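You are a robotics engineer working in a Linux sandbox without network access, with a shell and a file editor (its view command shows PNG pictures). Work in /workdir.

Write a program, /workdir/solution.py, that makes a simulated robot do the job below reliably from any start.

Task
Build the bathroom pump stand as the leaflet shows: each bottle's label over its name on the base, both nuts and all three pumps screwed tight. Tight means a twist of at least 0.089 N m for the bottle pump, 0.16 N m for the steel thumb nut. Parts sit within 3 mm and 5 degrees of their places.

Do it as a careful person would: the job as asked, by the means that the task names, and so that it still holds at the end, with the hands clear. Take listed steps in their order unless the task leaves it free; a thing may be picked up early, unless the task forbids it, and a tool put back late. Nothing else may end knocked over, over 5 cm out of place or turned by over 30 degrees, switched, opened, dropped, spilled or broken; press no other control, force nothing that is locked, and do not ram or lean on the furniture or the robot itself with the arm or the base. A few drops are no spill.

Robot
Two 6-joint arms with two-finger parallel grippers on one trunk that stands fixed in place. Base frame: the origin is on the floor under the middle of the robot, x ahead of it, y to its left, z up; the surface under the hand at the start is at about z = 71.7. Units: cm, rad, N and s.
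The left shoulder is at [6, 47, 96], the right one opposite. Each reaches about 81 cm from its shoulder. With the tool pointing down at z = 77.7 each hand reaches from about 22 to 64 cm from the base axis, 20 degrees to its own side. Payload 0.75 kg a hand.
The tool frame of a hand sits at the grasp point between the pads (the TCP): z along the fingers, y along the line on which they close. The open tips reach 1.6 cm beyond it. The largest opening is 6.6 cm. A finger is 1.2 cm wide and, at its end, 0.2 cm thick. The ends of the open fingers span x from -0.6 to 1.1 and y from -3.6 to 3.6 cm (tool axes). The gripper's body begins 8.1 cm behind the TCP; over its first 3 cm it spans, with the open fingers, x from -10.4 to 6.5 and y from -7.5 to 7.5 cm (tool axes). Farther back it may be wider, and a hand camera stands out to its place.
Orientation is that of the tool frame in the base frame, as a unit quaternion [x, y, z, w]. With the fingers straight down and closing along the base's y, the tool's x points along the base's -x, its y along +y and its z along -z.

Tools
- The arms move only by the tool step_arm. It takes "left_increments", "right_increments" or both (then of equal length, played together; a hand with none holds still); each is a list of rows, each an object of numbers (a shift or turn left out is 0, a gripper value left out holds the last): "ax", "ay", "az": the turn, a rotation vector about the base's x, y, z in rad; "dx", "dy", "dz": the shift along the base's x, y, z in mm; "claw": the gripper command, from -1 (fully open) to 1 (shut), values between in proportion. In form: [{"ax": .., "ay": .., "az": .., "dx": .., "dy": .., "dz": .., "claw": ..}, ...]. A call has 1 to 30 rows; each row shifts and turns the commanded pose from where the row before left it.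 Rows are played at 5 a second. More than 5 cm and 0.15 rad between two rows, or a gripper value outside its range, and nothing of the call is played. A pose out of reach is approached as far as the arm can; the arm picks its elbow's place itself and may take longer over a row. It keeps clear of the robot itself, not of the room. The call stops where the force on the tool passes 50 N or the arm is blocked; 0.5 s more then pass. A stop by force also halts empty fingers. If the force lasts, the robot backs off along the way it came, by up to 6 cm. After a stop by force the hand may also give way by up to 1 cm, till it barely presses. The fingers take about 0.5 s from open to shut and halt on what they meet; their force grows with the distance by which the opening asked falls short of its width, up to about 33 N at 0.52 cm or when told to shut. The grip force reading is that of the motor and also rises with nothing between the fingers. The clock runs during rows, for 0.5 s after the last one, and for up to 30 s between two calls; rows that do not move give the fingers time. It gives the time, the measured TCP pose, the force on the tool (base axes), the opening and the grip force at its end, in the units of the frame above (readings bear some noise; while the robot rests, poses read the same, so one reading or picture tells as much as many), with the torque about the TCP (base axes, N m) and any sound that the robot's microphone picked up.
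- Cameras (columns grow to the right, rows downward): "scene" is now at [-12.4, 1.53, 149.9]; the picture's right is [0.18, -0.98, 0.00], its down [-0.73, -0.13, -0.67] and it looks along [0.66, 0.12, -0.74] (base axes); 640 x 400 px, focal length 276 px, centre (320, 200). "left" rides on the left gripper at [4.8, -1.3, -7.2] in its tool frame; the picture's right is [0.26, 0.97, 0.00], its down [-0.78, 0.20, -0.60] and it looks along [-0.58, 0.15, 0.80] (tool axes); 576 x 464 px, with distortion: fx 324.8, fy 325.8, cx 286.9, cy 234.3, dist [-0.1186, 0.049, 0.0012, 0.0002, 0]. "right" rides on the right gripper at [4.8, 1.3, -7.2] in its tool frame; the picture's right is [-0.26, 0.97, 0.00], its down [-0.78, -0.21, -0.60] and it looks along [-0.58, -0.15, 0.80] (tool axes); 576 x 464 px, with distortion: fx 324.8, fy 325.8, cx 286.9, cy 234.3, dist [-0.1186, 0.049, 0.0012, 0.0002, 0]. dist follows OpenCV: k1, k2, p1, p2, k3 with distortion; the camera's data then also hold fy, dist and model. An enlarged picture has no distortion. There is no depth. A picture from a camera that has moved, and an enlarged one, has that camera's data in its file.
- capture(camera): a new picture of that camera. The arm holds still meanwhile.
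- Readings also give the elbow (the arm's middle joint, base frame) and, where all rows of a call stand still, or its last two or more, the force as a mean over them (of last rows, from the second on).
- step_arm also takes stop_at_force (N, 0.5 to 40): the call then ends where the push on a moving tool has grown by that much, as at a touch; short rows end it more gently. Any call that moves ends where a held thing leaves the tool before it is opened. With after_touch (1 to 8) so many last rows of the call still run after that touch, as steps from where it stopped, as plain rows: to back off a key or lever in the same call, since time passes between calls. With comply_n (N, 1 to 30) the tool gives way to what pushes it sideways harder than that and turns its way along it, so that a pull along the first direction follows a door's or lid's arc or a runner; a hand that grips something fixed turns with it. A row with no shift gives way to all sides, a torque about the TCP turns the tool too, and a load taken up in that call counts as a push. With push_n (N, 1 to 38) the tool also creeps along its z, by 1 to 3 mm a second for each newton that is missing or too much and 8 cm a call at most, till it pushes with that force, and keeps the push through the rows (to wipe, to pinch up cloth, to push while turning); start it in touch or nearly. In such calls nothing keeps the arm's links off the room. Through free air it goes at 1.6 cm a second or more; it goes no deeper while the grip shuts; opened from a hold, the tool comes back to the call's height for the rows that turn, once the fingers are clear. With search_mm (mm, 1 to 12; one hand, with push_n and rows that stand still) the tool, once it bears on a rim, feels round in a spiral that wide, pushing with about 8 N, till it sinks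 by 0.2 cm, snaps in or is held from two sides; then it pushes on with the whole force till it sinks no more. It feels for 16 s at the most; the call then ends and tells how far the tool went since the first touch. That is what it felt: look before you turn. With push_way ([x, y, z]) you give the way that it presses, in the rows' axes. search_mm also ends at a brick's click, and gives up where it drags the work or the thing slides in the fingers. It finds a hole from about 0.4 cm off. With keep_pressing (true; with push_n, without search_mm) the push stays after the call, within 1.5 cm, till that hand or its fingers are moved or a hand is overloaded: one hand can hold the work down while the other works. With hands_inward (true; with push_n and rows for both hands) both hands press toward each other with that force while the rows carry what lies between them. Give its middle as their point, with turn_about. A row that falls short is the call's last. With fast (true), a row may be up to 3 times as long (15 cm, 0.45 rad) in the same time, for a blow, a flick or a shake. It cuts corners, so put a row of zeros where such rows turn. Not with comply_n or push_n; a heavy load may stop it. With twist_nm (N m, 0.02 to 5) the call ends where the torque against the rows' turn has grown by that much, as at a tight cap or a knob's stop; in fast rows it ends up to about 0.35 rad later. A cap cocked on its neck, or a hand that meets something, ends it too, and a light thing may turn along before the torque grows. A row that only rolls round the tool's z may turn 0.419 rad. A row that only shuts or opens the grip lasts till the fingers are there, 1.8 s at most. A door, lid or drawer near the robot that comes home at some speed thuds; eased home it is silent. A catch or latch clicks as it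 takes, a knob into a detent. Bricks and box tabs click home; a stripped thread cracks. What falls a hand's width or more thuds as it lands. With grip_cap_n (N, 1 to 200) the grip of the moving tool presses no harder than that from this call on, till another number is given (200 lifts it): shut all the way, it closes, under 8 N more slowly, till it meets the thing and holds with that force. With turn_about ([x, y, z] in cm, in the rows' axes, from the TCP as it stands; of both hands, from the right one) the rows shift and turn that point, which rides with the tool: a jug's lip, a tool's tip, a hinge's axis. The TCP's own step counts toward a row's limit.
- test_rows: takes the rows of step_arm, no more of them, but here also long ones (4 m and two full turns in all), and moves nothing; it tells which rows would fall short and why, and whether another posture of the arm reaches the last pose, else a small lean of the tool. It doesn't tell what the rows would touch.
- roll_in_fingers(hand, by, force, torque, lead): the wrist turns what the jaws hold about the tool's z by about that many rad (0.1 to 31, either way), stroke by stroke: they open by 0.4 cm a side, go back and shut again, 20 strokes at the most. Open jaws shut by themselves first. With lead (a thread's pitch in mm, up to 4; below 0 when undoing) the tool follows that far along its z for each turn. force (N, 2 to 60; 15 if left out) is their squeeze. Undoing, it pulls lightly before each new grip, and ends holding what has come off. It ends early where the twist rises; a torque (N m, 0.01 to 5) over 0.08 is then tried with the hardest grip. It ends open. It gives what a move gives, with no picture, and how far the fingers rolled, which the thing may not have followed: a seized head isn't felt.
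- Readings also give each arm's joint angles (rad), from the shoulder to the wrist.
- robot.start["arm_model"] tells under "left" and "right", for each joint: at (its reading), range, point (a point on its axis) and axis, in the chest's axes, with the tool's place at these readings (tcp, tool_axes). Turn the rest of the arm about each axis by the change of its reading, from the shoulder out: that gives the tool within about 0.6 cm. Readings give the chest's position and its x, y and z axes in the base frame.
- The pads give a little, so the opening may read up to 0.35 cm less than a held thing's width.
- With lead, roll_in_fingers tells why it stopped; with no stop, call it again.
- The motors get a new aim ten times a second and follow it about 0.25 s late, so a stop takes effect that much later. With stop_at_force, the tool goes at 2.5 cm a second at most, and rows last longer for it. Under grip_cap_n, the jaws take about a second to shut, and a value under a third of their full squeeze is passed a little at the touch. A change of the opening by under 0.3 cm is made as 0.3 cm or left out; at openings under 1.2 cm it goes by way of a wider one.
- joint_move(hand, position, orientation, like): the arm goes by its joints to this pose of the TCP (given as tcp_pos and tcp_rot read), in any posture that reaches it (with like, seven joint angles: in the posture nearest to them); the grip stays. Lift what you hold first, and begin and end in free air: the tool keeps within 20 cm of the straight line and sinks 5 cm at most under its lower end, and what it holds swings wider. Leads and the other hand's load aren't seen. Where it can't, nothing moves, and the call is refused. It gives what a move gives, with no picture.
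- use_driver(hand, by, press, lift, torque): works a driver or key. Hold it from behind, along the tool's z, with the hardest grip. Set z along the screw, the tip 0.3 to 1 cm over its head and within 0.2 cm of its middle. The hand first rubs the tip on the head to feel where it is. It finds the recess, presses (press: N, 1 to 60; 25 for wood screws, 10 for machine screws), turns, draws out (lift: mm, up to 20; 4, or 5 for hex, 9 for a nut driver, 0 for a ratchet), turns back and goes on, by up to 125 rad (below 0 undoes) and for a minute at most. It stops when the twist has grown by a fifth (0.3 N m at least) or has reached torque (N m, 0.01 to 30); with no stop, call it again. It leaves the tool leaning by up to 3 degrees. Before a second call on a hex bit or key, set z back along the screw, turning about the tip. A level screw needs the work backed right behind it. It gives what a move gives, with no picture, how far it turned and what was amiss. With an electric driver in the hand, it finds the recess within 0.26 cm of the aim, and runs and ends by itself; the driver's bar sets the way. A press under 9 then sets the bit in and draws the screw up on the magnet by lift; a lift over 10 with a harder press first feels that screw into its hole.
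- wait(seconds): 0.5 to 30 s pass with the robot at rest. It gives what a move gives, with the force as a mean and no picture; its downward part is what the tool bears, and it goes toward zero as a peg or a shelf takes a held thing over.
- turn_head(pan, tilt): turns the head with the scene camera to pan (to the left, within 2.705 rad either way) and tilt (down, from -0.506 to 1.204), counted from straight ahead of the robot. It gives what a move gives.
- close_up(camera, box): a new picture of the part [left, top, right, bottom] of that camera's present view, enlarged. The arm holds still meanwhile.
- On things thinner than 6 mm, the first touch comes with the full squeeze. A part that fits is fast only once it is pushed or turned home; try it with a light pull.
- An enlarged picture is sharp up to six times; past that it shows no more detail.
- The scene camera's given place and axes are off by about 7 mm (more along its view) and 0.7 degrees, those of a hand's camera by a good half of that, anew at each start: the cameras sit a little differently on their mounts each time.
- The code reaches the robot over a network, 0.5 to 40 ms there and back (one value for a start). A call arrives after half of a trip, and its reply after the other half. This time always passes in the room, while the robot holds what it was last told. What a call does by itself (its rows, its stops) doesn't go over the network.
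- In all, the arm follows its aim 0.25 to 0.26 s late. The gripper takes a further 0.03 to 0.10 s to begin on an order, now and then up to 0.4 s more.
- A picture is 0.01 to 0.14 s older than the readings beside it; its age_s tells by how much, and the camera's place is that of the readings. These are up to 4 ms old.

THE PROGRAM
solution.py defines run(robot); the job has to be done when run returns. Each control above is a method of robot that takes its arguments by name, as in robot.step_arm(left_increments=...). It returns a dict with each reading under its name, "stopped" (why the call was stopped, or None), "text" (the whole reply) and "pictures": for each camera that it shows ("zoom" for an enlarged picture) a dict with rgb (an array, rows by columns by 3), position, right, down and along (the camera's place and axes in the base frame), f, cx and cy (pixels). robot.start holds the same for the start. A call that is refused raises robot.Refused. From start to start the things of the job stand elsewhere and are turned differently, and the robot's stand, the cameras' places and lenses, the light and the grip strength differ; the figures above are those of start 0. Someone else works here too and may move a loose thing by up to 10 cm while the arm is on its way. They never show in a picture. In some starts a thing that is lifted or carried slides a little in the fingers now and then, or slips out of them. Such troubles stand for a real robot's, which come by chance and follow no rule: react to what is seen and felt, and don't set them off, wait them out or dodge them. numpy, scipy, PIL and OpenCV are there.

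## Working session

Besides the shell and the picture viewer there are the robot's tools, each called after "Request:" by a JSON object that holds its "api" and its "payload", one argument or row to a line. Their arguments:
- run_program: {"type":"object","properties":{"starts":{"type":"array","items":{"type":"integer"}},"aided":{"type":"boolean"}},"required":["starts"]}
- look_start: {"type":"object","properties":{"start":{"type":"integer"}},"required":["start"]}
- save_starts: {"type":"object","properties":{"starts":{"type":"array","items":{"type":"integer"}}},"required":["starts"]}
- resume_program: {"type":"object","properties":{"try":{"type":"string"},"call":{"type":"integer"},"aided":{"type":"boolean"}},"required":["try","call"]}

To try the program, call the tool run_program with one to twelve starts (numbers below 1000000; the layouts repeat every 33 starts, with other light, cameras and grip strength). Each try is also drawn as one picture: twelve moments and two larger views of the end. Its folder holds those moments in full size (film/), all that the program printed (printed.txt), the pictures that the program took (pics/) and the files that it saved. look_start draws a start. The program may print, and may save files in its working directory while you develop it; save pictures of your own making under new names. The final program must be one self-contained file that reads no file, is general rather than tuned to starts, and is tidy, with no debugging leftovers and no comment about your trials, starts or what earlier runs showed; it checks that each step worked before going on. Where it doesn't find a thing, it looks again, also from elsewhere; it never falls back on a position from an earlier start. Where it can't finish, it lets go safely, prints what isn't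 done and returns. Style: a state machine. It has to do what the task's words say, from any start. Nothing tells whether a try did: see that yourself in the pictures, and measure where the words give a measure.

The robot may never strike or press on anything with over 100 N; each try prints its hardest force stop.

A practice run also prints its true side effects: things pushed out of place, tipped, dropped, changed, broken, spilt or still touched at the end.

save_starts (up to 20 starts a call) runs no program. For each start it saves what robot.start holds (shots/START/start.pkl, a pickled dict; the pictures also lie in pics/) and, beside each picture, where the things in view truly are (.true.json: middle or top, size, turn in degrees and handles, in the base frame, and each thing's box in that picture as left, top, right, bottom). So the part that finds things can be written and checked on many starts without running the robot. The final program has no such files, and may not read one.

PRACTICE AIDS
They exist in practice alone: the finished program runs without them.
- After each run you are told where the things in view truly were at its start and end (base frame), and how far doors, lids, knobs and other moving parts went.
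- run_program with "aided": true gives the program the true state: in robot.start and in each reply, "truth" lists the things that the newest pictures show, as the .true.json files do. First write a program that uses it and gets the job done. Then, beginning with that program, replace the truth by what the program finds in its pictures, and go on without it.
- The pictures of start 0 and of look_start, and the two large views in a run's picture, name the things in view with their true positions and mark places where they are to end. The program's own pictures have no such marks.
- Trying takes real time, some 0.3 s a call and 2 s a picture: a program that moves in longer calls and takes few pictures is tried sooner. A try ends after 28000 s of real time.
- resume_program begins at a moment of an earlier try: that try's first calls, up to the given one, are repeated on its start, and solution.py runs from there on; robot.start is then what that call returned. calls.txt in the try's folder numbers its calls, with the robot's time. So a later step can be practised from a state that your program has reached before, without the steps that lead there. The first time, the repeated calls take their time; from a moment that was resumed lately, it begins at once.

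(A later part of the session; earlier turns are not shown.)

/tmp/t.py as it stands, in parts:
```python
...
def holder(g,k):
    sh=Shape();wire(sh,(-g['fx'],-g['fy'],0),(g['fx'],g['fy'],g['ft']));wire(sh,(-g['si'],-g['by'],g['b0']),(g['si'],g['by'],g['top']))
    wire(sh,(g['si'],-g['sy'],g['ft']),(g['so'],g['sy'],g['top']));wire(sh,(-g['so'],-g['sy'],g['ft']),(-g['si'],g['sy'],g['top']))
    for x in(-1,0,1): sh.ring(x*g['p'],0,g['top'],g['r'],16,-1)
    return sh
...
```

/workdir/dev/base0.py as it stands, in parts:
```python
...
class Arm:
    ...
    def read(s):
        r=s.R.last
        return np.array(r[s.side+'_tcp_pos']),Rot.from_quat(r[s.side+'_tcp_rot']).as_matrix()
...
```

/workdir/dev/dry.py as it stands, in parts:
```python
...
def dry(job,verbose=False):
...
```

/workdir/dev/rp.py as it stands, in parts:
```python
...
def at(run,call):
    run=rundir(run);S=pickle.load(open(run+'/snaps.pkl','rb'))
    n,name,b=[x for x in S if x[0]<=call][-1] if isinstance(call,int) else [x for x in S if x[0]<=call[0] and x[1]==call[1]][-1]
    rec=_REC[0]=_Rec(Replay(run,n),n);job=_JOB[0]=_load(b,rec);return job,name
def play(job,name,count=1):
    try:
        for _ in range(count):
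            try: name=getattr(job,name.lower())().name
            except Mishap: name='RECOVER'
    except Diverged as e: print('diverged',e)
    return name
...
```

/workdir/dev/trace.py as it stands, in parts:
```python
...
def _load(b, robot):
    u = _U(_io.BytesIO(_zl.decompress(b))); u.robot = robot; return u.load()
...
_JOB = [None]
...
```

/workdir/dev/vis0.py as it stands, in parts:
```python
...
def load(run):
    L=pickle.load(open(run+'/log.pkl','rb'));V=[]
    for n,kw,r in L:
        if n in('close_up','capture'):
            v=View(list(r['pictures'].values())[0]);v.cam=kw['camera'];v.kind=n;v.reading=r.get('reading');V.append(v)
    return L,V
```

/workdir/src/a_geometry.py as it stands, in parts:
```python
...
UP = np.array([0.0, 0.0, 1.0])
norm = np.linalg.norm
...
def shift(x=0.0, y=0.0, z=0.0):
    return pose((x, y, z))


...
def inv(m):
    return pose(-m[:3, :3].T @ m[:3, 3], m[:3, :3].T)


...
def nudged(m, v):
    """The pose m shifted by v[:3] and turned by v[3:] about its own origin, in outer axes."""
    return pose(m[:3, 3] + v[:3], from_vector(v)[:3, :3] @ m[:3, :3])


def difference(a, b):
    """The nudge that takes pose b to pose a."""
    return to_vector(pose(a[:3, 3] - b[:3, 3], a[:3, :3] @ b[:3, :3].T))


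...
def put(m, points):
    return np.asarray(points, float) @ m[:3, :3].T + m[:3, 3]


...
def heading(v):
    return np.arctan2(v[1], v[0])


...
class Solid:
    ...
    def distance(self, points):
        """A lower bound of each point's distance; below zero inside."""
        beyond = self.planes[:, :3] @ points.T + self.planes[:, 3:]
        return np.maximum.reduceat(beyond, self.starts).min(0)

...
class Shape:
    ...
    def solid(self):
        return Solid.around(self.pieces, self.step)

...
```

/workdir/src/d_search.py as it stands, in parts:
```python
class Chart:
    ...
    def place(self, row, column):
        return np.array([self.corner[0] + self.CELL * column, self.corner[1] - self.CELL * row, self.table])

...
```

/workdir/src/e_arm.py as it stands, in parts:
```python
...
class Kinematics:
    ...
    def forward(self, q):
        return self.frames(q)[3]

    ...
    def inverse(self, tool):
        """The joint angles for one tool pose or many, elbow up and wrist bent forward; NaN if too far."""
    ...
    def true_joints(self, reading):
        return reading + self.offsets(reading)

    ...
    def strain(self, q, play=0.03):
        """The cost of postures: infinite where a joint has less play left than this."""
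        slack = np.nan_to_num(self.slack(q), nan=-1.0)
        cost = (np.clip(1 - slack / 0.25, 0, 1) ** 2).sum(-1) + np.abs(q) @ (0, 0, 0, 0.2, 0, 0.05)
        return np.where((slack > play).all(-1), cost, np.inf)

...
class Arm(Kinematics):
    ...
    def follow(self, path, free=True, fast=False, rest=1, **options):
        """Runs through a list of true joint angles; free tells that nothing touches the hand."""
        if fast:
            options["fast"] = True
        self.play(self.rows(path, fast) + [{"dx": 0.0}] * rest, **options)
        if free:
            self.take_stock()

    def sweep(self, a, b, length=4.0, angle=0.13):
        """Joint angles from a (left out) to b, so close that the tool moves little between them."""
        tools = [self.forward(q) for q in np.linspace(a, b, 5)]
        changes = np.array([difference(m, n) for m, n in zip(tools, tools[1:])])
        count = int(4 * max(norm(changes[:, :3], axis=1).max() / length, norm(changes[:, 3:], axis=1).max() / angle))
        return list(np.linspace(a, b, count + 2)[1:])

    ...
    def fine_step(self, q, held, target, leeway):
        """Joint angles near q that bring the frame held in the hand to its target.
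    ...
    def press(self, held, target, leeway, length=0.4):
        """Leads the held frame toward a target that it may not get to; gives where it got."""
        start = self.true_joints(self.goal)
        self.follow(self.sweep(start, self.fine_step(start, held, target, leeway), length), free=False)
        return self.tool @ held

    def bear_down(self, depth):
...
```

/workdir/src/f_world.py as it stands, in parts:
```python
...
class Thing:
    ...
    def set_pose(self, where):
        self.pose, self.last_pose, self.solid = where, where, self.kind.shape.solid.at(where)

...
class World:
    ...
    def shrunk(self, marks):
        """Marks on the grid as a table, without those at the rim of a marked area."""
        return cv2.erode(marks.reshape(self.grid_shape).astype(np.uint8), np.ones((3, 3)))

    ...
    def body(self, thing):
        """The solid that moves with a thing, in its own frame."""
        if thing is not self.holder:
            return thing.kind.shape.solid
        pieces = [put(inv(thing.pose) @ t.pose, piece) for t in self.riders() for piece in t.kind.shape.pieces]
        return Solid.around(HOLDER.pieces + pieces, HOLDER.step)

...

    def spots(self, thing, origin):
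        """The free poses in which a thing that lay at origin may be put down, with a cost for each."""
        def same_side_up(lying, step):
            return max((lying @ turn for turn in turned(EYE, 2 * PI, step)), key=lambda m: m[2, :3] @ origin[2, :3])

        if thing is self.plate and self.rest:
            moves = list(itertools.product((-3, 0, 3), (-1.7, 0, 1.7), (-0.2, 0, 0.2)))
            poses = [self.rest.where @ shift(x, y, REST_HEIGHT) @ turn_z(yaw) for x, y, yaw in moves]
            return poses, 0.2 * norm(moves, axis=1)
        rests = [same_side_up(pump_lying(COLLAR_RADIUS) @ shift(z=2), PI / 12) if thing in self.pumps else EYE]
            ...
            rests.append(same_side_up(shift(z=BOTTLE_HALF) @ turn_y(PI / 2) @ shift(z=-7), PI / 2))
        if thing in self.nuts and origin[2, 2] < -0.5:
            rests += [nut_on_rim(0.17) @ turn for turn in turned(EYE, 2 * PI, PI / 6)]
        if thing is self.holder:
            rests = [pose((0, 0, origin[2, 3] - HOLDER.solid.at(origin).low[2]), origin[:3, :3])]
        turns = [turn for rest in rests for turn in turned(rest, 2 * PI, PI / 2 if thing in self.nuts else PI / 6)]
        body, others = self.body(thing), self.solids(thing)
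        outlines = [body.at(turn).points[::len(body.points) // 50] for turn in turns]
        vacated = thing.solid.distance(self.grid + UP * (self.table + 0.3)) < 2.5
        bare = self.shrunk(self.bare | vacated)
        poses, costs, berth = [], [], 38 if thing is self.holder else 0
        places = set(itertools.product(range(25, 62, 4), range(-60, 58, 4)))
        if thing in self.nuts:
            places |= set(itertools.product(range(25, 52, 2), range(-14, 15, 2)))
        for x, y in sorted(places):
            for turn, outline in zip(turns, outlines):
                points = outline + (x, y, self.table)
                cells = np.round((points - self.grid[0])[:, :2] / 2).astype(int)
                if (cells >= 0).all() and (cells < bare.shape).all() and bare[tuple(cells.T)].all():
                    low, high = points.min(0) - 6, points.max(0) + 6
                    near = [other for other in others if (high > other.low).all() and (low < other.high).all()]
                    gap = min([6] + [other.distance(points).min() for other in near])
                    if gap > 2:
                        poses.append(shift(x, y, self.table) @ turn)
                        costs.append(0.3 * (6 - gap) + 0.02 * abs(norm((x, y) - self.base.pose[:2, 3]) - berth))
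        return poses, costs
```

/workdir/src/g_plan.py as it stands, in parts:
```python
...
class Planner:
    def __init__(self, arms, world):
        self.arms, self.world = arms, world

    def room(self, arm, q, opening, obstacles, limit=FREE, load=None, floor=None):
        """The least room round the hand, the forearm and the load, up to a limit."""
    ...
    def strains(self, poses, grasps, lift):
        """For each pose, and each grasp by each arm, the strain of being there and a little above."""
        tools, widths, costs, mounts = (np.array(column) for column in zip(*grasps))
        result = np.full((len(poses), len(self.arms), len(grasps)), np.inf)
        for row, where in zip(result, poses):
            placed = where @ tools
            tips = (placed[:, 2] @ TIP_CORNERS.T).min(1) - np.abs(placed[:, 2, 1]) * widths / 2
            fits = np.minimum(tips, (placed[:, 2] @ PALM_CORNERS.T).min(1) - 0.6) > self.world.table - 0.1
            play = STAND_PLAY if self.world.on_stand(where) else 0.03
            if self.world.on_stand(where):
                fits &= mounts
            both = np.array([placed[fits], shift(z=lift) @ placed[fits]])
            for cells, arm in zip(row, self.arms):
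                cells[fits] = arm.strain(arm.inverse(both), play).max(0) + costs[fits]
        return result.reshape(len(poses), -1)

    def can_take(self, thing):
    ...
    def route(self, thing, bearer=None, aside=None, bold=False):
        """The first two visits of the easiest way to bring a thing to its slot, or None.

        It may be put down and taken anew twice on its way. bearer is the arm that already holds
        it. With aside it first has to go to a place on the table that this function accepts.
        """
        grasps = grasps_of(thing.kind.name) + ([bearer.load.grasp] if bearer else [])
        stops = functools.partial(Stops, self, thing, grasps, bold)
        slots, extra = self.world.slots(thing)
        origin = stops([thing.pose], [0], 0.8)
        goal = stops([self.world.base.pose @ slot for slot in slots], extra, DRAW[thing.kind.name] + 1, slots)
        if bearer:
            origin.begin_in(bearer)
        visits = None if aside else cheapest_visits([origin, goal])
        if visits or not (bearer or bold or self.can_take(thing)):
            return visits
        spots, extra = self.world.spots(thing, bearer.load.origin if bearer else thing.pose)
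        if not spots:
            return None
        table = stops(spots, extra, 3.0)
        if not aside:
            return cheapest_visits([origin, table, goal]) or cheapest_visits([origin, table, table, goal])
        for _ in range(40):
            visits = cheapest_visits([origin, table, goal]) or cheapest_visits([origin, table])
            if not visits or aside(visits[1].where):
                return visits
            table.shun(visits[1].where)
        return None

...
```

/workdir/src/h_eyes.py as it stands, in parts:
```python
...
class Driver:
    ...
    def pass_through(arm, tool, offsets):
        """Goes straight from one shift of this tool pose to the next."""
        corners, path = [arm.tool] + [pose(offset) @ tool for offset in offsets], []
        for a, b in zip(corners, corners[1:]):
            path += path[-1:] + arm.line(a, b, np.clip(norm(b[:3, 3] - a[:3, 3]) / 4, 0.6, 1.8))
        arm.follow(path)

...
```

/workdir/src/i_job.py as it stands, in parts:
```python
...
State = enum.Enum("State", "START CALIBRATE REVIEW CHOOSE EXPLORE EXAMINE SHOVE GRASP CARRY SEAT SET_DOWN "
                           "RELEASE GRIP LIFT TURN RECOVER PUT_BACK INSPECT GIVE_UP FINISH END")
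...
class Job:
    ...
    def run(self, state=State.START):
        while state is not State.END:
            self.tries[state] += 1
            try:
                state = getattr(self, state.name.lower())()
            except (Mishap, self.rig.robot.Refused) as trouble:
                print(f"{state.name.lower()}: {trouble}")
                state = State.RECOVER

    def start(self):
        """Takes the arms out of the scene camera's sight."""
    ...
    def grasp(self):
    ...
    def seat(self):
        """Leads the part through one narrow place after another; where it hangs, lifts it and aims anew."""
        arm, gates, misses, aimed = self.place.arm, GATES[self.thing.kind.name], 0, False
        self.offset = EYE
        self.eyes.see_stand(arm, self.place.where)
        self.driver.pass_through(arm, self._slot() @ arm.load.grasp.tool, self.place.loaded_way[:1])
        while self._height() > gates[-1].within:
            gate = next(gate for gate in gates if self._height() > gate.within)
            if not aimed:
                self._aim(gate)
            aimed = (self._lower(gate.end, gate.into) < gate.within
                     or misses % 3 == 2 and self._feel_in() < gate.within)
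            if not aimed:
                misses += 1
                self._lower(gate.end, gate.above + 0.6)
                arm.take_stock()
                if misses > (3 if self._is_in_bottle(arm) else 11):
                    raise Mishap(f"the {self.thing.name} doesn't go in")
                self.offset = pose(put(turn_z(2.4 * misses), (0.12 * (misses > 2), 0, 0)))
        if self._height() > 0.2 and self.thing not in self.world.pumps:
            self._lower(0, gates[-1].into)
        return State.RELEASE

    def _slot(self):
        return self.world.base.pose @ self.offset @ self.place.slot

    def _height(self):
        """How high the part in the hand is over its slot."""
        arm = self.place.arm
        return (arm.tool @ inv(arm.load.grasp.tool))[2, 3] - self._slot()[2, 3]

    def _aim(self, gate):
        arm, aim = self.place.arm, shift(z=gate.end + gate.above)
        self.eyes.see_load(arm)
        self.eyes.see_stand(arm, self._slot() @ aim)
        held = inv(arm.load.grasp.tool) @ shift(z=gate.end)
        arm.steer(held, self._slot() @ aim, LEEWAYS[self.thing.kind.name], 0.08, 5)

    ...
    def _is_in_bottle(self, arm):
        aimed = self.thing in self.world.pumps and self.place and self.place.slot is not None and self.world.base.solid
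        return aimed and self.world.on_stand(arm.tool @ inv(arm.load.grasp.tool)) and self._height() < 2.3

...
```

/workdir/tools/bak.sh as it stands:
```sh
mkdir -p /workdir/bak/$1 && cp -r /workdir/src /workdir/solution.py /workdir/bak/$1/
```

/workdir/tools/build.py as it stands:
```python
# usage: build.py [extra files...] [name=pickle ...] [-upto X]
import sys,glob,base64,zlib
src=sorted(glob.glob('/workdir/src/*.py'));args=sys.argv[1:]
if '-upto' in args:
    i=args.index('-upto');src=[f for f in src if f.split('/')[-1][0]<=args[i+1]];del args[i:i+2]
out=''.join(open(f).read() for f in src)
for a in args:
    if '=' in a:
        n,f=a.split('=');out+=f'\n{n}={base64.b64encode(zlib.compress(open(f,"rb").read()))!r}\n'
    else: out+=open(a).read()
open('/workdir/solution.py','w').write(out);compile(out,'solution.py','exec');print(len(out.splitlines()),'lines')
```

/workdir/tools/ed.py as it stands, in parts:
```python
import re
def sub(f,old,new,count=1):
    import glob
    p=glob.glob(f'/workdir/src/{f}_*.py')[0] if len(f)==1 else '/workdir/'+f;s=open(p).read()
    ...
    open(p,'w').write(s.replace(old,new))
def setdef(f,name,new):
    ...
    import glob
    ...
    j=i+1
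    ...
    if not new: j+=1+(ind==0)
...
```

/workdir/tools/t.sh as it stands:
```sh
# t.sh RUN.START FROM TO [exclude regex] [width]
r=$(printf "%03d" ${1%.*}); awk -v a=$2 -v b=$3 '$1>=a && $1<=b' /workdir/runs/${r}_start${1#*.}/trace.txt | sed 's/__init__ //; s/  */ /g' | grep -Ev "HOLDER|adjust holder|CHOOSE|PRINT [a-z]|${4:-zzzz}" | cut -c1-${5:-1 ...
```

```bash
cd /workdir && sh tools/t.sh 53.361 915 985 'twist|fit<' 200; sed -n 1,95p src/h_eyes.py
```

```text
 915 1024 set_opening right 0.0 -> 2.98 grip33.4 
 916 1026 CARRY pump1
 918 1026 see_load (32.94,-42.62,77.42 y-141.9 t90.0) ERR[-0.59 -0.42 0.32] y-56 t90 open2.98 
 921 1032 see_load (42.91,-2.68,99.32 y-165.1 t0.8) ERR[-0.34 -0.47 0.02] y-166 t0 open2.98 
 921 1032 SEAT pump1
 923 1032 see_stand (42.96,-9.11,72.60 y-89.2 t0.0) ERR[-0.34 -0.61 -0. ] y-89 t0 drift[-0.15 -0.12 -0. ] 0.03 
 926 1033 see_load (42.79,-2.87,97.53 y-164.6 t0.2) ERR[-0.3 -0.47 0.03] y-166 t1 open2.98 
 928 1033 see_stand (42.94,-9.12,72.60 y-89.2 t0.0) ERR[-0.36 -0.62 -0. ] y-89 t0 drift[-0.17 -0.13 -0. ] 0.03 
 929 1034 steer 1 steps, miss d[0.03 0.02 0.06|-0.5 -0.3 -0.2] 
 930 1036 press miss d[0.03 0.02 -0.13|-0.7 -0.1 -0.5] F[0.0, -2.6, 3.0] 
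 930 1036 lower to 9.30 at 9.17 
 931 1038 press miss d[-0.02 0.00 -0.32|-0.4 0.0 0.3] F[0.6, 3.2, 2.8] 
 931 1038 lower to 7.60 at 7.28 
 932 1042 press miss d[-0.08 0.04 -0.36|-0.5 0.5 0.2] F[-2.0, -5.7, 4.0] 
 932 1042 lower to 1.70 at 1.34 
 933 1043 press miss d[0.04 0.08 0.41|-0.2 -0.7 0.2] F[-3.8, -9.3, 7.9] 
 933 1043 lower to -0.30 at 0.11 
 933 1043 RELEASE pump1
 938 1047 see_stand (42.98,-9.09,72.61 y-89.1 t0.0) ERR[-0.32 -0.59 0.01] y-89 t0 drift[-0.17 -0.09 0.01] 0.11 
 938 1047 fit_mounted pump1 (-6.29,-0.14,13.77 y-75.5 t0.8) TRUE z13.7 y-76 t0 
 938 1047 GRIP pump1
 938 1047 stroke pump1 r w3.0 t7 o1.4 c0.0 slot-6 [-1.1 3. ] for [-1.35 4.94] 
 942 1052 see_stand (43.28,-8.99,72.60 y-89.3 t0.0) ERR[-0.02 -0.49 -0. ] y-89 t0 drift[ 0.14 -0.01 -0. ] -0.02 
 942 1052 fit_mounted pump1 (-6.16,0.02,13.68 y-76.7 t0.6) TRUE z13.7 y-76 t0 
 944 1056 steer 1 steps, miss d[0.13 0.12 -0.01|0.3 -0.4 0.1] 
 949 1061 steer 4 steps, miss d[0.03 -0.05 -0.17|0.2 0.5 -0.1] 
 949 1061 LIFT pump1
 950 1062 set_opening right 0.0 -> 2.93 grip33.2 
 951 1063 press miss d[0.01 0.08 0.30|1.1 -0.6 0.1] F[14.7, 17.4, -0.4] 
 951 1063 lower to 1.70 at 2.00 
 953 1063 see_stand (43.29,-9.06,72.61 y-89.3 t0.0) ERR[-0.01 -0.56 0.01] y-89 t0 drift[ 0.15 -0.08 0.01] -0.01 
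 954 1065 SEAT pump1
 956 1065 see_stand (43.30,-8.89,72.60 y-89.3 t0.0) ERR[ 0. -0.39 -0. ] y-89 t0 drift[ 0.17 0.09 -0. ] -0.03 
 956 1065 !! SEAT pump1 Mishap('the arm has no straight way to its aim') @ line<pass_through<seat
 956 1065 RECOVER pump1
 956 1065 RELEASE pump1
 958 1067 !! RELEASE pump1 Mishap('the arm has no straight way to its aim') @ line<pass_through<release
 958 1067 RECOVER pump1
 960 1073 REVIEW pump1
 966 1073 find leaflet(74,-2) holder(50,-43) base(43,-9) pump1(43,-3) 
 967 1073 fit_mounted pump1 (-5.95,-0.30,13.94 y-10.7 t8.0) TRUE z14.1 y-11 t8 
 967 1073 find leaflet(74,-2) holder(50,-43) base(43,-9) pump1(43,-3) 
 967 1073 EXAMINE pump1
 971 1079 fit_mounted pump1 (-5.99,-0.31,14.09 y-10.6 t8.3) TRUE z14.1 y-11 t8 
 971 1079 find leaflet(74,-2) holder(50,-43) base(43,-9) pump1(43,-3) 
 971 1079 find leaflet(74,-2) holder(50,-43) base(43,-9) pump1(43,-3) 
 971 1079 examine pump1 (42.75,-3.00,86.69 y-99.9 t8.3) ERR[-0.14 -0.24 -0.02] y-100 t8 w0.00 frontTrue 
 971 1079 GRIP pump1
 971 1079 stroke pump1 r w3.0 t8 o1.4 c0.0 slot-6 [-1.7 1.7] for [-0.22 6.07] 
 974 1082 see_stand (43.12,-9.02,72.60 y-89.4 t0.0) ERR[-0.18 -0.52 0. ] y-89 t0 drift[-0.01 -0.03 0.01] -0.08 
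 974 1082 fit_mounted pump1 (-5.98,-0.40,14.05 y-10.2 t7.4) TRUE z14.1 y-11 t8 
 975 1085 steer 0 steps, miss d[0.03 -0.01 0.04|0.1 0.0 0.2] 
 978 1088 steer 2 steps, miss d[-0.02 0.02 0.01|0.2 0.3 0.1] 
 978 1088 LIFT pump1
 979 1089 set_opening right 0.0 -> 2.93 grip33.3 
 980 1091 press miss d[0.17 0.08 0.15|0.5 -0.5 -0.1] F[-7.2, -11.1, -1.3] 
 980 1091 lower to 1.70 at 1.85 
 982 1091 see_stand (43.12,-9.01,72.60 y-89.4 t0.0) ERR[-0.18 -0.51 0. ] y-89 t0 drift[-0.01 -0.03 0.01] -0.08 
 983 1092 SEAT pump1
 985 1092 see_stand (43.13,-8.97,72.61 y-89.4 t0.0) ERR[-0.17 -0.47 0.01] y-89 t0 drift[-0. 0.01 0.01] -0.10 


# ---------------------------------------------------------------------------------------------
# Going along the ways
# ---------------------------------------------------------------------------------------------

class Driver:
    """Moves the arms along planned ways, one at a time while the other is parked."""

    PADS, LEEWAY = shift(PAD_X / 2, 0, 1), np.array([0.04, 0.04, 0.11, 0.025, 0.025, 0.025])

    def __init__(self, rig, planner):
        self.rig, self.planner = rig, planner

    @staticmethod
    def pass_through(arm, tool, offsets):
        """Goes straight from one shift of this tool pose to the next."""
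        corners, path = [arm.tool] + [pose(offset) @ tool for offset in offsets], []
        for a, b in zip(corners, corners[1:]):
            path += path[-1:] + arm.line(a, b, np.clip(norm(b[:3, 3] - a[:3, 3]) / 4, 0.6, 1.8))
        arm.follow(path)

    def withdraw(self, arm):
        """Draws the hand out to free air; where no way is known, lifts it with the joints that have play."""
        way = self.planner.escape(arm)
        if way:
            self.pass_through(arm, arm.tool, way)
        else:
            slope = arm.jacobian(arm.q) * np.c_[[1, 1, 1, 15, 15, 15]]
            stiffness = np.diag(np.where(arm.slack(arm.q)[:6] < 0.1, 1e4, 10))
            arm.follow(arm.sweep(arm.q, arm.q + 4 * np.linalg.solve(slope.T @ slope + stiffness, slope[2]), 1.0))

    def get_clear(self, arm):
        obstacles = self.planner.world.solids(arm.load and arm.load.thing)
        if self.planner.room(arm, arm.q, arm.opening, obstacles, load=arm.load) < 0.6 * FREE:
            self.withdraw(arm)

    def park(self, arm):
        if np.abs(arm.q - PARK).max() > 0.2:
            self._travel(arm, PARK)

    def travel(self, arm, q):
        for other in self.rig.arms:
            if other is not arm:
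                self.park(other)
        self._travel(arm, q)

    def _travel(self, arm, q):
        self.get_clear(arm)
        postures = q is not None and (self.planner.travel(arm, q) or self.planner.travel(arm, q, 1.8))
        if not postures:
            raise Mishap("the arm finds no free way")
        arm.glide(postures)

    def reach(self, arm, tool, way):
        """Leads the open hand in along its way, to this tool pose."""
        near = unit(way[0]) * min(2.5, norm(way[0]))
        if norm(way[0]) > 3.5:
            self.pass_through(arm, tool, [near])
        arm.steer(self.PADS, pose(near) @ tool @ self.PADS, self.LEEWAY * (1, 1, 3, 1, 1, 1), 0.18, 3)
        arm.follow(arm.line(arm.tool, pose(0.04 * near) @ tool, 0.7), free=False)
        short = norm(arm.tool[:3, 3] - tool[:3, 3])
        arm.take_stock()
        if short > 0.6:
            arm.follow(arm.line(arm.tool, nudged(arm.tool, 0.6 / short * difference(tool, arm.tool)), 0.3), free=False)
            if norm(arm.tool[:3, 3] - tool[:3, 3]) > short - 0.2:
                raise Mishap("the fingers have met something")
        misses = (arm.steer(self.PADS, tool @ self.PADS, k * self.LEEWAY, k * 0.1, 4) for k in (1, 1.6))
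        if all(norm(miss[:3]) > 0.27 for miss in misses):
            raise Mishap("the fingers don't get to their place")


# ---------------------------------------------------------------------------------------------
# Looking for things and at them
# ---------------------------------------------------------------------------------------------

def warmth(colours):
    """How much more red than blue these colours are."""
    colours = np.asarray(colours)
    return np.median((colours[:, 0] - colours[:, 2]) / (colours[:, 0] + colours[:, 2] + 10))


def lettering(view, face, others):
    """How strongly a bottle's face shows lines of print, or None if the view doesn't show it well."""
    x, z = np.meshgrid(np.linspace(-1.55, 1.55, 40), np.linspace(8.0, 3.6, 56))
    points = put(face, np.stack([x, np.full_like(x, -BOTTLE_HALF), z], -1))
    facing = unit(points[28, 20] - view.eye) @ face[:3, 1]
    if facing < 0.3 or not view.shows(points[::5, ::13].reshape(-1, 3), others).all():
        return None
    light = cv2.blur(np.log(view.sample(view.project(points)).sum(2) + 30), (7, 1))
    return np.sqrt(np.mean(cv2.morphologyEx(light, cv2.MORPH_BLACKHAT, np.ones((11, 1))) ** 2))


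def pump_likeness(where, view, others):
    """A pump's collar and head are dark, and its tube isn't."""
```

```bash
cd /workdir && cat > /tmp/e.py <<'E'
exec(open('/workdir/tools/ed.py').read())
sub('e','''        start = self.true_joints(self.goal)
        self.follow(self.sweep(start, self.fine_step(start, held, target, leeway), length), free=False)
        return self.tool @ held
''','''        path = [self.true_joints(self.goal)]
        start = self.forward(path[0]) @ held
        change = difference(target, start)
        for share in np.linspace(0, 1, int(norm(change[:3]) / 2.5) + 2)[1:]:
            path += self.sweep(path[-1], self.fine_step(path[-1], held, nudged(start, share * change), leeway), length)
        self.follow(path[1:], free=False)
        return self.tool @ held
''')
sub('i','''        self.driver.pass_through(arm, self._slot() @ arm.load.grasp.tool, self.place.loaded_way[:1])
        while self._height()''','''        if not self._is_in_bottle(arm):
            self.driver.pass_through(arm, self._slot() @ arm.load.grasp.tool, self.place.loaded_way[:1])
        while self._height()''')
sub('i','''            if not aimed:
                misses += 1
''','''            if aimed and self._is_beside(gate):
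                self.driver.pass_through(arm, arm.tool, [UP * (gate.above - self._height())])
                aimed = False
            if not aimed:
                misses += 1
''')
sub('i','''    def _aim(self, gate):''','''    def _is_beside(self, gate):
        """Tells whether the part's end has slid down outside this narrow place."""
        arm, end = self.place.arm, (0, 0, gate.end)
        return norm((put(arm.tool @ inv(arm.load.grasp.tool), end) - put(self._slot(), end))[:2]) > 0.85

    def _aim(self, gate):''')
sub('f','''        poses, costs, berth = [], [], 38 if thing is self.holder else 0
        places = set(itertools.product(range(25, 62, 4), range(-60, 58, 4)))
        if thing in self.nuts:
            places |= set(itertools.product(range(25, 52, 2), range(-14, 15, 2)))
''','''        poses, costs, berth = [], [], 38 if thing is self.holder else 0
        places = set(itertools.product(range(25, 62, 4), range(-60, 58, 4)))
        if thing in self.nuts:
            places |= set(itertools.product(range(25, 52, 2), range(-14, 15, 2)))
        if cramped:
            places |= {place for place in itertools.product(range(25, 62, 2), range(-60, 58, 2))
                       if norm(place - origin[:2, 3]) < 20}
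''')
sub('f','''        vacated = thing.solid.distance(self.grid + UP * (self.table + 0.3)) < 2.5
        bare = self.shrunk(self.bare | vacated)
''','''        shaded = [t.solid.distance(self.grid + UP * (self.table + 0.3)) < (5 if cramped else 2.5)
                  for t in [thing] + (self.loose if cramped else [])]
        bare = self.shrunk(self.bare | np.any(shaded, 0))
''')
sub('f','''    def spots(self, thing, origin):
        """The free poses in which a thing that lay at origin may be put down, with a cost for each."""''','''    def spots(self, thing, origin, cramped):
        """The free poses in which a thing that lay at origin may be put down, with a cost for each.

        cramped also allows those close to other things.
        """''')
sub('f','''                    if gap > 2:''','''                    if gap > (1 if cramped else 2):''')
sub('g','''self.world.spots(thing, bearer.load.origin if bearer else thing.pose)''','''self.world.spots(thing, bearer.load.origin if bearer else thing.pose,
                                        bold and thing is self.world.holder)''')
sub('g','''        self.arms, self.world = arms, world

    def room(''','''        self.arms, self.world, self.mishaps = arms, world, []

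    def room(''')
sub('g','''                cells[fits] = arm.strain(arm.inverse(both), play).max(0) + costs[fits]
        return result.reshape(len(poses), -1)
''','''                cells[fits] = arm.strain(arm.inverse(both), play).max(0) + costs[fits] + self._distrust(arm, both[0])
        return result.reshape(len(poses), -1)

    def _distrust(self, arm, tools):
        """A cost for tool poses like those in which this arm has had more than one mishap."""
        apart = [norm((tools - visit.where @ visit.grasp.tool) * (1, 1, 1, 0.1), axis=(1, 2))
                 for visit in self.mishaps if visit.arm is arm]
        return 1.5 * np.maximum(np.exp(-np.square(apart)).sum(0) - 1, 0)
''')
sub('i','''                print(f"{state.name.lower()}: {trouble}")
''','''                print(f"{state.name.lower()}: {trouble}")
                if state in (State.GRASP, State.CARRY, State.SEAT, State.SET_DOWN) and self.place:
                    self.planner.mishaps.append(self.pick if state is State.GRASP else self.place)
''')
E
python3 /tmp/e.py; cat >> dev/rp.py <<'E'
Planner.mishaps=[]
E
cat > dev/q_2.py <<'E'
exec(open('/workdir/dev/rp.py').read())
import time
job,name=at('53.359',(480,'CHOOSE'));P,W=job.planner,job.world
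t0=time.time();S,C=W.spots(W.holder,W.holder.pose,True);print(len(S),time.time()-t0)
print([(int(s[0,3]),int(s[1,3]),int(np.degrees(heading(s[:3,0])))) for s in S if s[1,3]<0][::4])
print(play(job,name,1),time.time()-t0)
E
python3 dev/q_2.py; grep -n "spots(" src/*.py dev/dry.py
```

```text
645 0.169663667678833
[(33, -48, 93), (37, -48, 93), (37, -48, -56), (37, -40, -86), (37, -34, 153), (39, -42, -146), (39, -42, 63), (39, -40, 3), (39, -38, -116), (39, -36, 33), (41, -52, -26), (41, -48, -146), (41, -48, 63), (41, -44, -116), (41, -42, 93), (41, -42, -86), (41, -40, 93), (41, -40, -86), (41, -38, 93), (41, -38, 33), (41, -36, -116), (41, -34, 93), (41, -34, 63), (41, -30, 63), (43, -46, 33), (43, -44, -116), (43, -42, 93), (43, -42, 33), (43, -40, -116), (43, -38, 93), (43, -38, 63), (43, -36, -86), (43, -34, 123), (43, -34, -56), (43, -32, 63), (45, -56, 3), (45, -48, 123), (45, -46, 93), (45, -44, 123), (45, -44, 33), (45, -42, 63), (45, -40, 3), (45, -38, -146), (45, -38, 63), (45, -36, -116), (45, -36, 63), (45, -34, -116), (45, -34, 63), (45, -32, 33), (47, -48, 93), (47, -48, -56), (47, -44, -146), (47, -42, 93), (47, -40, -146), (47, -38, -176), (47, -38, 33), (47, -36, 153), (47, -36, -86), (47, -36, 33), (47, -34, -176), (47, -34, -56), (47, -32, 93), (47, -32, -116), (47, -32, 33), (47, -28, -176), (47, -22, 93), (49, -50, 123), (49, -46, 93), (49, -44, 63), (49, -40, -176), (49, -38, -146), (49, -36, -176), (49, -36, 33), (49, -34, 153), (49, -34, -86), (49, -34, 33), (49, -32, 153), (49, -32, -86), (49, -32, 33), (49, -30, -146), (49, -28, -176), (49, -22, 93), (51, -46, -176), (51, -42, -26), (51, -38, -176), (51, -38, 63), (51, -36, 3), (51, -34, 153), (51, -34, -56), (51, -32, 93), (51, -32, -146), (51, -32, -26), (51, -30, 153), (51, -30, -26), (51,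 -28, -176), (51, -26, 3), (53, -56, 3), (53, -42, 123), (53, -36, 63), (53, -34, 63), (53, -32, -86), (53, -30, 123), (53, -30, 33), (53, -28, 3), (53, -24, -86), (53, -22, 63), (55, -42, -86), (55, -32, 63), (55, -26, 3), (57, -50, -86), (57, -46, 93), (57, -42, -86), (57, -32, -86), (57, -28, -146), (59, -50, 123), (59, -32, 63), (61, -20, -86)]
 480      0 CHOOSE nut0
 480      0  route nut1 None 
 480      0  blockers nut1: ['holder'] 
 480      0  route holder aside None 
 480      0  blockers holder: [] 
 480      0  route nut1 bold None 
 480      0  blockers nut1: ['holder'] 
 480      0  route holder aside bold r w5.0 t0 o1.6 c0.3 @56,-31 -> r w5.0 t0 o1.6 c0.3 @39,-42 
GRASP 1.8612565994262695
src/f_world.py:219:    def spots(self, thing, origin, cramped):
src/g_plan.py:215:        spots, extra = self.world.spots(thing, bearer.load.origin if bearer else thing.pose,
```

```bash
cd /workdir && cat > /tmp/e.py <<'E'
exec(open('/workdir/tools/ed.py').read())
sub('f','''        shaded = [t.solid.distance(self.grid + UP * (self.table + 0.3)) < (5 if cramped else 2.5)
                  for t in [thing] + (self.loose if cramped else [])]
        bare = self.shrunk(self.bare | np.any(shaded, 0))
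''','''        bare = self.bare | (thing.solid.distance(self.grid + UP * (self.table + 0.3)) < 2.5)
        bare = bare.reshape(self.grid_shape) if cramped else self.shrunk(bare)
''')
sub('f','''                    if gap > (1 if cramped else 2):''','''                    if cramped and gap > 1:
                        gap = min([6] + [body.at(shift(x, y, self.table) @ turn).gap(other, 6) for other in near])
                    if gap > (1 if cramped else 2):''')
E
python3 /tmp/e.py; python3 dev/q_2.py
```

```text
458 0.27666425704956055
[(33, -48, 93), (37, -48, -146), (37, -48, 33), (37, -44, 33), (39, -38, -116), (41, -40, -176), (41, -36, 33), (41, -34, -86), (43, -44, -146), (43, -38, -146), (43, -36, -146), (43, -36, 63), (43, -34, -86), (43, -32, -116), (43, -30, 63), (45, -32, 123), (47, -34, 123), (47, -32, -56), (49, -40, -146), (49, -38, 3), (49, -34, -146), (49, -32, -146), (49, -30, 153), (49, -30, 3), (49, -26, -176), (51, -38, -146), (51, -32, 93), (53, -56, -176), (61, -56, 3)]
 480      0 CHOOSE nut0
 480      0  route nut1 None 
 480      0  blockers nut1: ['holder'] 
 480      0  route holder aside None 
 480      0  blockers holder: [] 
 480      0  route nut1 bold None 
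 480      0  blockers nut1: ['holder'] 
 480      0  route holder aside bold r w5.0 t0 o1.6 c0.3 @56,-31 -> r w5.0 t0 o1.6 c0.3 @37,-44 
GRASP 2.1735334396362305
```

```bash
cd /workdir && cat dev/dry.py; cat dev/tw.py | head -60; sh tools/bak.sh p; python3 tools/build.py dev/trace.py
```

```text
# kinematic dry run of the planner: python3 dev/dry.py real 0 1 2 | mix 100 101 ...
exec(open('/workdir/dev/rp.py').read());_ECHO[0]=False;_G['_dump']=lambda j:0
WS=pickle.load(open('/workdir/dev/worlds.pkl','rb'))
def real(k):
    job=_JOB[0]=_load(WS[k],None);W=job.world
    for t in W.things:
        if t.pose is not None: t.examined=True;t.front_known=t.kind.name!='bottle' or t.front_known
    job.eyes._adopt(W.plate,levelled(W.plate.pose))
    return job
def mix(seed):
    R=np.random.default_rng(seed);keys=[k for k in WS if k!=25]
    while 1:
        job=real(R.choice(keys));W=job.world
        def other():
            o=real(R.choice(keys)).world;_JOB[0]=job;return o
        def jit(things,src,sd,deg,o):
            c=np.mean([t.pose[:3,3] for t in src],0);M=shift(*R.normal(0,sd,2),W.table-o.table)@pose(c)@turn_z(rad(R.normal(0,deg)))@pose(-c)
            P=[M@t.pose for t in src]
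            for t,p in zip(things,P): t.set_pose(p)
        o=other();jit([W.base],[o.base],2.5,12,o)
        if R.random()<.5: o=other()
        jit([W.plate,W.leaflet],[o.plate,o.leaflet],2,5,o);W.rest=REST.solid.at(W.plate.pose@shift(z=-REST_HEIGHT))
        o=other();g=lambda w:[w.holder]+w.nuts+w.pumps;jit(g(W),g(o),2,7,o)
        o=other();jit(W.bottles,o.bottles,2,10,o)
        for b in W.bottles:
            b.front_known=True
            if b.pose[2,2]>.9: jit([b],[b],1,120,W)
        G=[[W.base.solid],[W.plate.solid,W.rest,W.leaflet.solid],[t.solid for t in g(W)],[W.deck]]+[[b.solid] for b in W.bottles]
        if all(a.gap(b,.3)>.25 for A,B in itertools.combinations(G,2) for a in A for b in B) and all(t.solid.low[0]>19 for t in W.things): break
    P=W.grid+UP*(W.table+.1);eye=np.array([-12.5,0,149.5])
    W.bare=(P[:,0]>22)&(np.abs(P[:,1]-2)<58)&~np.any([s.hides(P,eye)|(s.distance(P)<.8) for s in W.solids()],0)
    return job
def dry(job,verbose=False):
    W,P=job.world,job.planner;notes=[];_OUT.clear()
    job._sort_bottles=lambda b:None
    for t in W.things:
        if t.pose is None: W.things.remove(t);[L.remove(t) for L in W.steps+[W.parts] if t in L];notes.append('missing')
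    for _ in range(60):
        s=job.choose().name;t=job.thing
        if s=='GRASP':
            t.moves+=1
            if t is W.holder and W.holder_home is None: W.holder_home=t.pose
            W.bare|=t.solid.distance(W.grid+UP*(W.table+.3))<2.5
            if job.place.slot is not None and t is not W.holder: W.mount(t,job.place.slot)
            else: W.move(t,job.place.where);t.front_known=True
            if t is W.plate and abs(job.pick.grasp.tool[0,3])>7.5: notes.append('plate-end')
        elif s=='GRIP':
            th=THREADS[t.kind.name];turns=job._turns_to_front()
            if turns and not P.stroke(t,th,turns,1.6): notes.append('nolift')
            r=P.stroke(t,th,[2*PI],0)
            if not r: return 'NOSTROKE '+_nm(t),notes
            if r[1][1]<1.5: notes.append(f'short{r[1][1]:.1f}')
            if r[0].grasp.tool[2,2]>-.99: notes.append(f'lean{np.degrees(np.arccos(-r[0].grasp.tool[2,2])):.0f}')
            W.mount(t,shift(t.slot[0,3],0,th.seat));t.tight=True
        elif s=='SHOVE':
            job.tries[State.SHOVE]+=1;d=difference(job.place.where,W.base.pose);a0=P.awkwardness(W.base.pose);W.bare|=(W.base.solid.distance(W.grid+UP*(W.table+.3))<2.5)&(W.grid[:,0]>22);W.move(W.base,job.place.where)
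            notes.append(f'shove({d[0]:.0f},{d[1]:.0f},{np.degrees(d[5]):.0f}d {a0:.1f}>{P.awkwardness(W.base.pose):.1f} {job.pick.arm.side[0]} at {np.round(put(job.pick.where,job.pick.grasp.tool[:3,3])[:2])})')
        elif s=='INSPECT': return 'ok',notes
        else:
            step=next(([t for t in st if not t.done] for st in W.steps if not all(t.done for t in st)),[W.holder])
            return 'STUCK '+' '.join(f'{_nm(t)}{_ps(t.pose)} m{t.moves} {why(job,t)}' for t in step),notes
    return 'LOOP',notes
def prep(kind,k):
    job=(real if kind=='real' else mix)(k);job.driver.park=lambda a:None;job.eyes.refute=lambda t:None;return job
if sys.argv[0].endswith('dry.py'):
    for k in map(int,sys.argv[2:]):
        job=prep(sys.argv[1],k);t0=time.process_time()
        try: r,notes=dry(job)
        except Exception: r,notes='CRASH '+_tb.format_exc()[-400:],[]
        print(k,r,*notes,'B'+_ps(job.world.base.pose)[:40] if r!='ok' else '','moves',''.join(str(t.moves) for t in job.world.parts+[job.world.holder]),f'{time.process_time()-t0:.0f}s',flush=True)
__name__='x';exec(open('/workdir/dev/sv.py').read())
class FR:
    def __init__(s,st): s.start=st
def truth_world(s):
    V,T,L=survey(s);rig=Rig(FR(L[0][2]));rig.reply=[r for n,kw,r in L if 'left_tcp_pos' in r][-1];W=World(rig.arms[0].shoulder[2]);B=foot(T['base'][0]);W.table=B[2,3];W.base.set_pose(B)
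    for t,k in((W.leaflet,'leaf'),(W.plate,'pl')):
        if k in T: t.set_pose(foot(T[k][0]))
    W.rest=REST.solid.at(W.plate.pose@shift(z=-REST_HEIGHT))
    def tilted(t,h): return pose(t['centre'])@turn_z(rad(t['yaw']))@turn_y(rad(t['tilt']))@shift(z=-h/2)
    t=T['hold'][0];W.holder.set_pose(tilted(t,10.7))
    for b,k in zip(W.bottles,('bw','co','sh')): b.set_pose(tilted(T[k][0],13.4))
    for b,t in zip(W.nuts,T['nut']): b.set_pose(foot(t))
    for b,t in zip(W.pumps,T['pu']): b.set_pose(pump_truth(t))
    v=mosaic(s)[0];P=W.grid+(0,0,W.table);sh=v.shows(P,W.solids());c=v.look_up(P,W.solids());g=c/c.sum(1,keepdims=True)
    mid=norm(P[sh]-B[:3,3],axis=1)<25;W.bare[sh]=norm(g-np.median(g[mid],0),axis=1)<.025
    for t in W.parts:
        if t.solid: W.bare|=t.solid.distance(P+(0,0,.5))<3
    return rig,W,Planner(rig.arms,W),T
def desc(v):
    if v is None: return '-'
    z=(v.where@v.grasp.tool)[:3,2];return f"{v.arm.side[0]} w{v.grasp.width:.1f} t{np.degrees(np.arccos(-z[2])):.0f} o{v.opening-v.grasp.width:.1f} c{v.cost:.1f}"+('' if v.slot is not None else f" @{v.where[0,3]:.0f},{v.where[1,3]:.0f}")
def why(P,W,t):
    G=grasps_of(t.kind.name);hands=list(itertools.product(P.arms,G));c=P._strains([t.pose],G,.8)[0];names={id(x.solid):x.name for x in W.things};names[id(W.deck)]='deck';names[id(W.rest)]='rest';C=collections.Counter();best=(-9,)
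    for k in np.flatnonzero(np.isfinite(c)):
        A,g=hands[k];T=t.pose@g.tool;q=A.inverse(T);op=g.width+.8;fl=min(W.table,t.solid.low[2])
        r=min([(p.gap(o,2)-m,n,names[id(o)]) for p,m,n in zip(A.parts(q,op),(0,.6,.8),'fpa') for o in W.solids()]+[(p.low[2]-m-fl,n,'table') for p,m,n in zip(A.parts(q,op),(0,.6,.8),'fpa')])
        if r[0]<TIGHT: C[r[1]+':'+r[2]]+=1;best=max(best,(round(float(r[0]),2),)+r[1:])
        elif not P.way_out(A,T,op,W.solids(),fl): C['empty']+=1
        elif not P.visit(A,t,g,t.pose): C['loaded']+=1
        else: C['ok']+=1
    return dict(C),best
3219 lines
```

```bash
cd /workdir && cat > dev/dry2.py <<'E'
# dry run from the worlds seen in real runs: dry2.py RUN...
exec(open('/workdir/dev/dry.py').read())
for r in sys.argv[1:]:
  for d in sorted(glob.glob('/workdir/runs/%03d_start*'%int(r))):
    s=int(d.split('start')[1])
    try:
        S=pickle.load(open(d+'/snaps.pkl','rb'));b=next(x[2] for x in S if x[1] in('GRASP','SHOVE'));del S
        job=_JOB[0]=_load(b,None);W=job.world;job.planner.mishaps=[]
        for t in W.things:
            if t.pose is None and t.last_pose is not None: t.set_pose(t.last_pose)
            if t.pose is not None: t.examined=True
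        job.driver.park=lambda a:None;job.eyes.refute=lambda t:None;t0=time.process_time()
        res,notes=dry(job)
        print(r,s,'L%d'%(s%33),res,*notes,'moves',''.join(str(t.moves) for t in W.parts+[W.holder]),f'{time.process_time()-t0:.0f}s','bold'*any(' bold' in l and 'None' not in l for l in _OUT),flush=True)
    except Exception: print(r,s,'CRASH',_tb.format_exc()[-200:],flush=True)
E
(OMP_NUM_THREADS=1 python3 dev/dry2.py 53 52 51 50 49 48 45 44 43 41 > /workdir/dev/dry2.out 2>&1 &)
```

```text
(no output)
```

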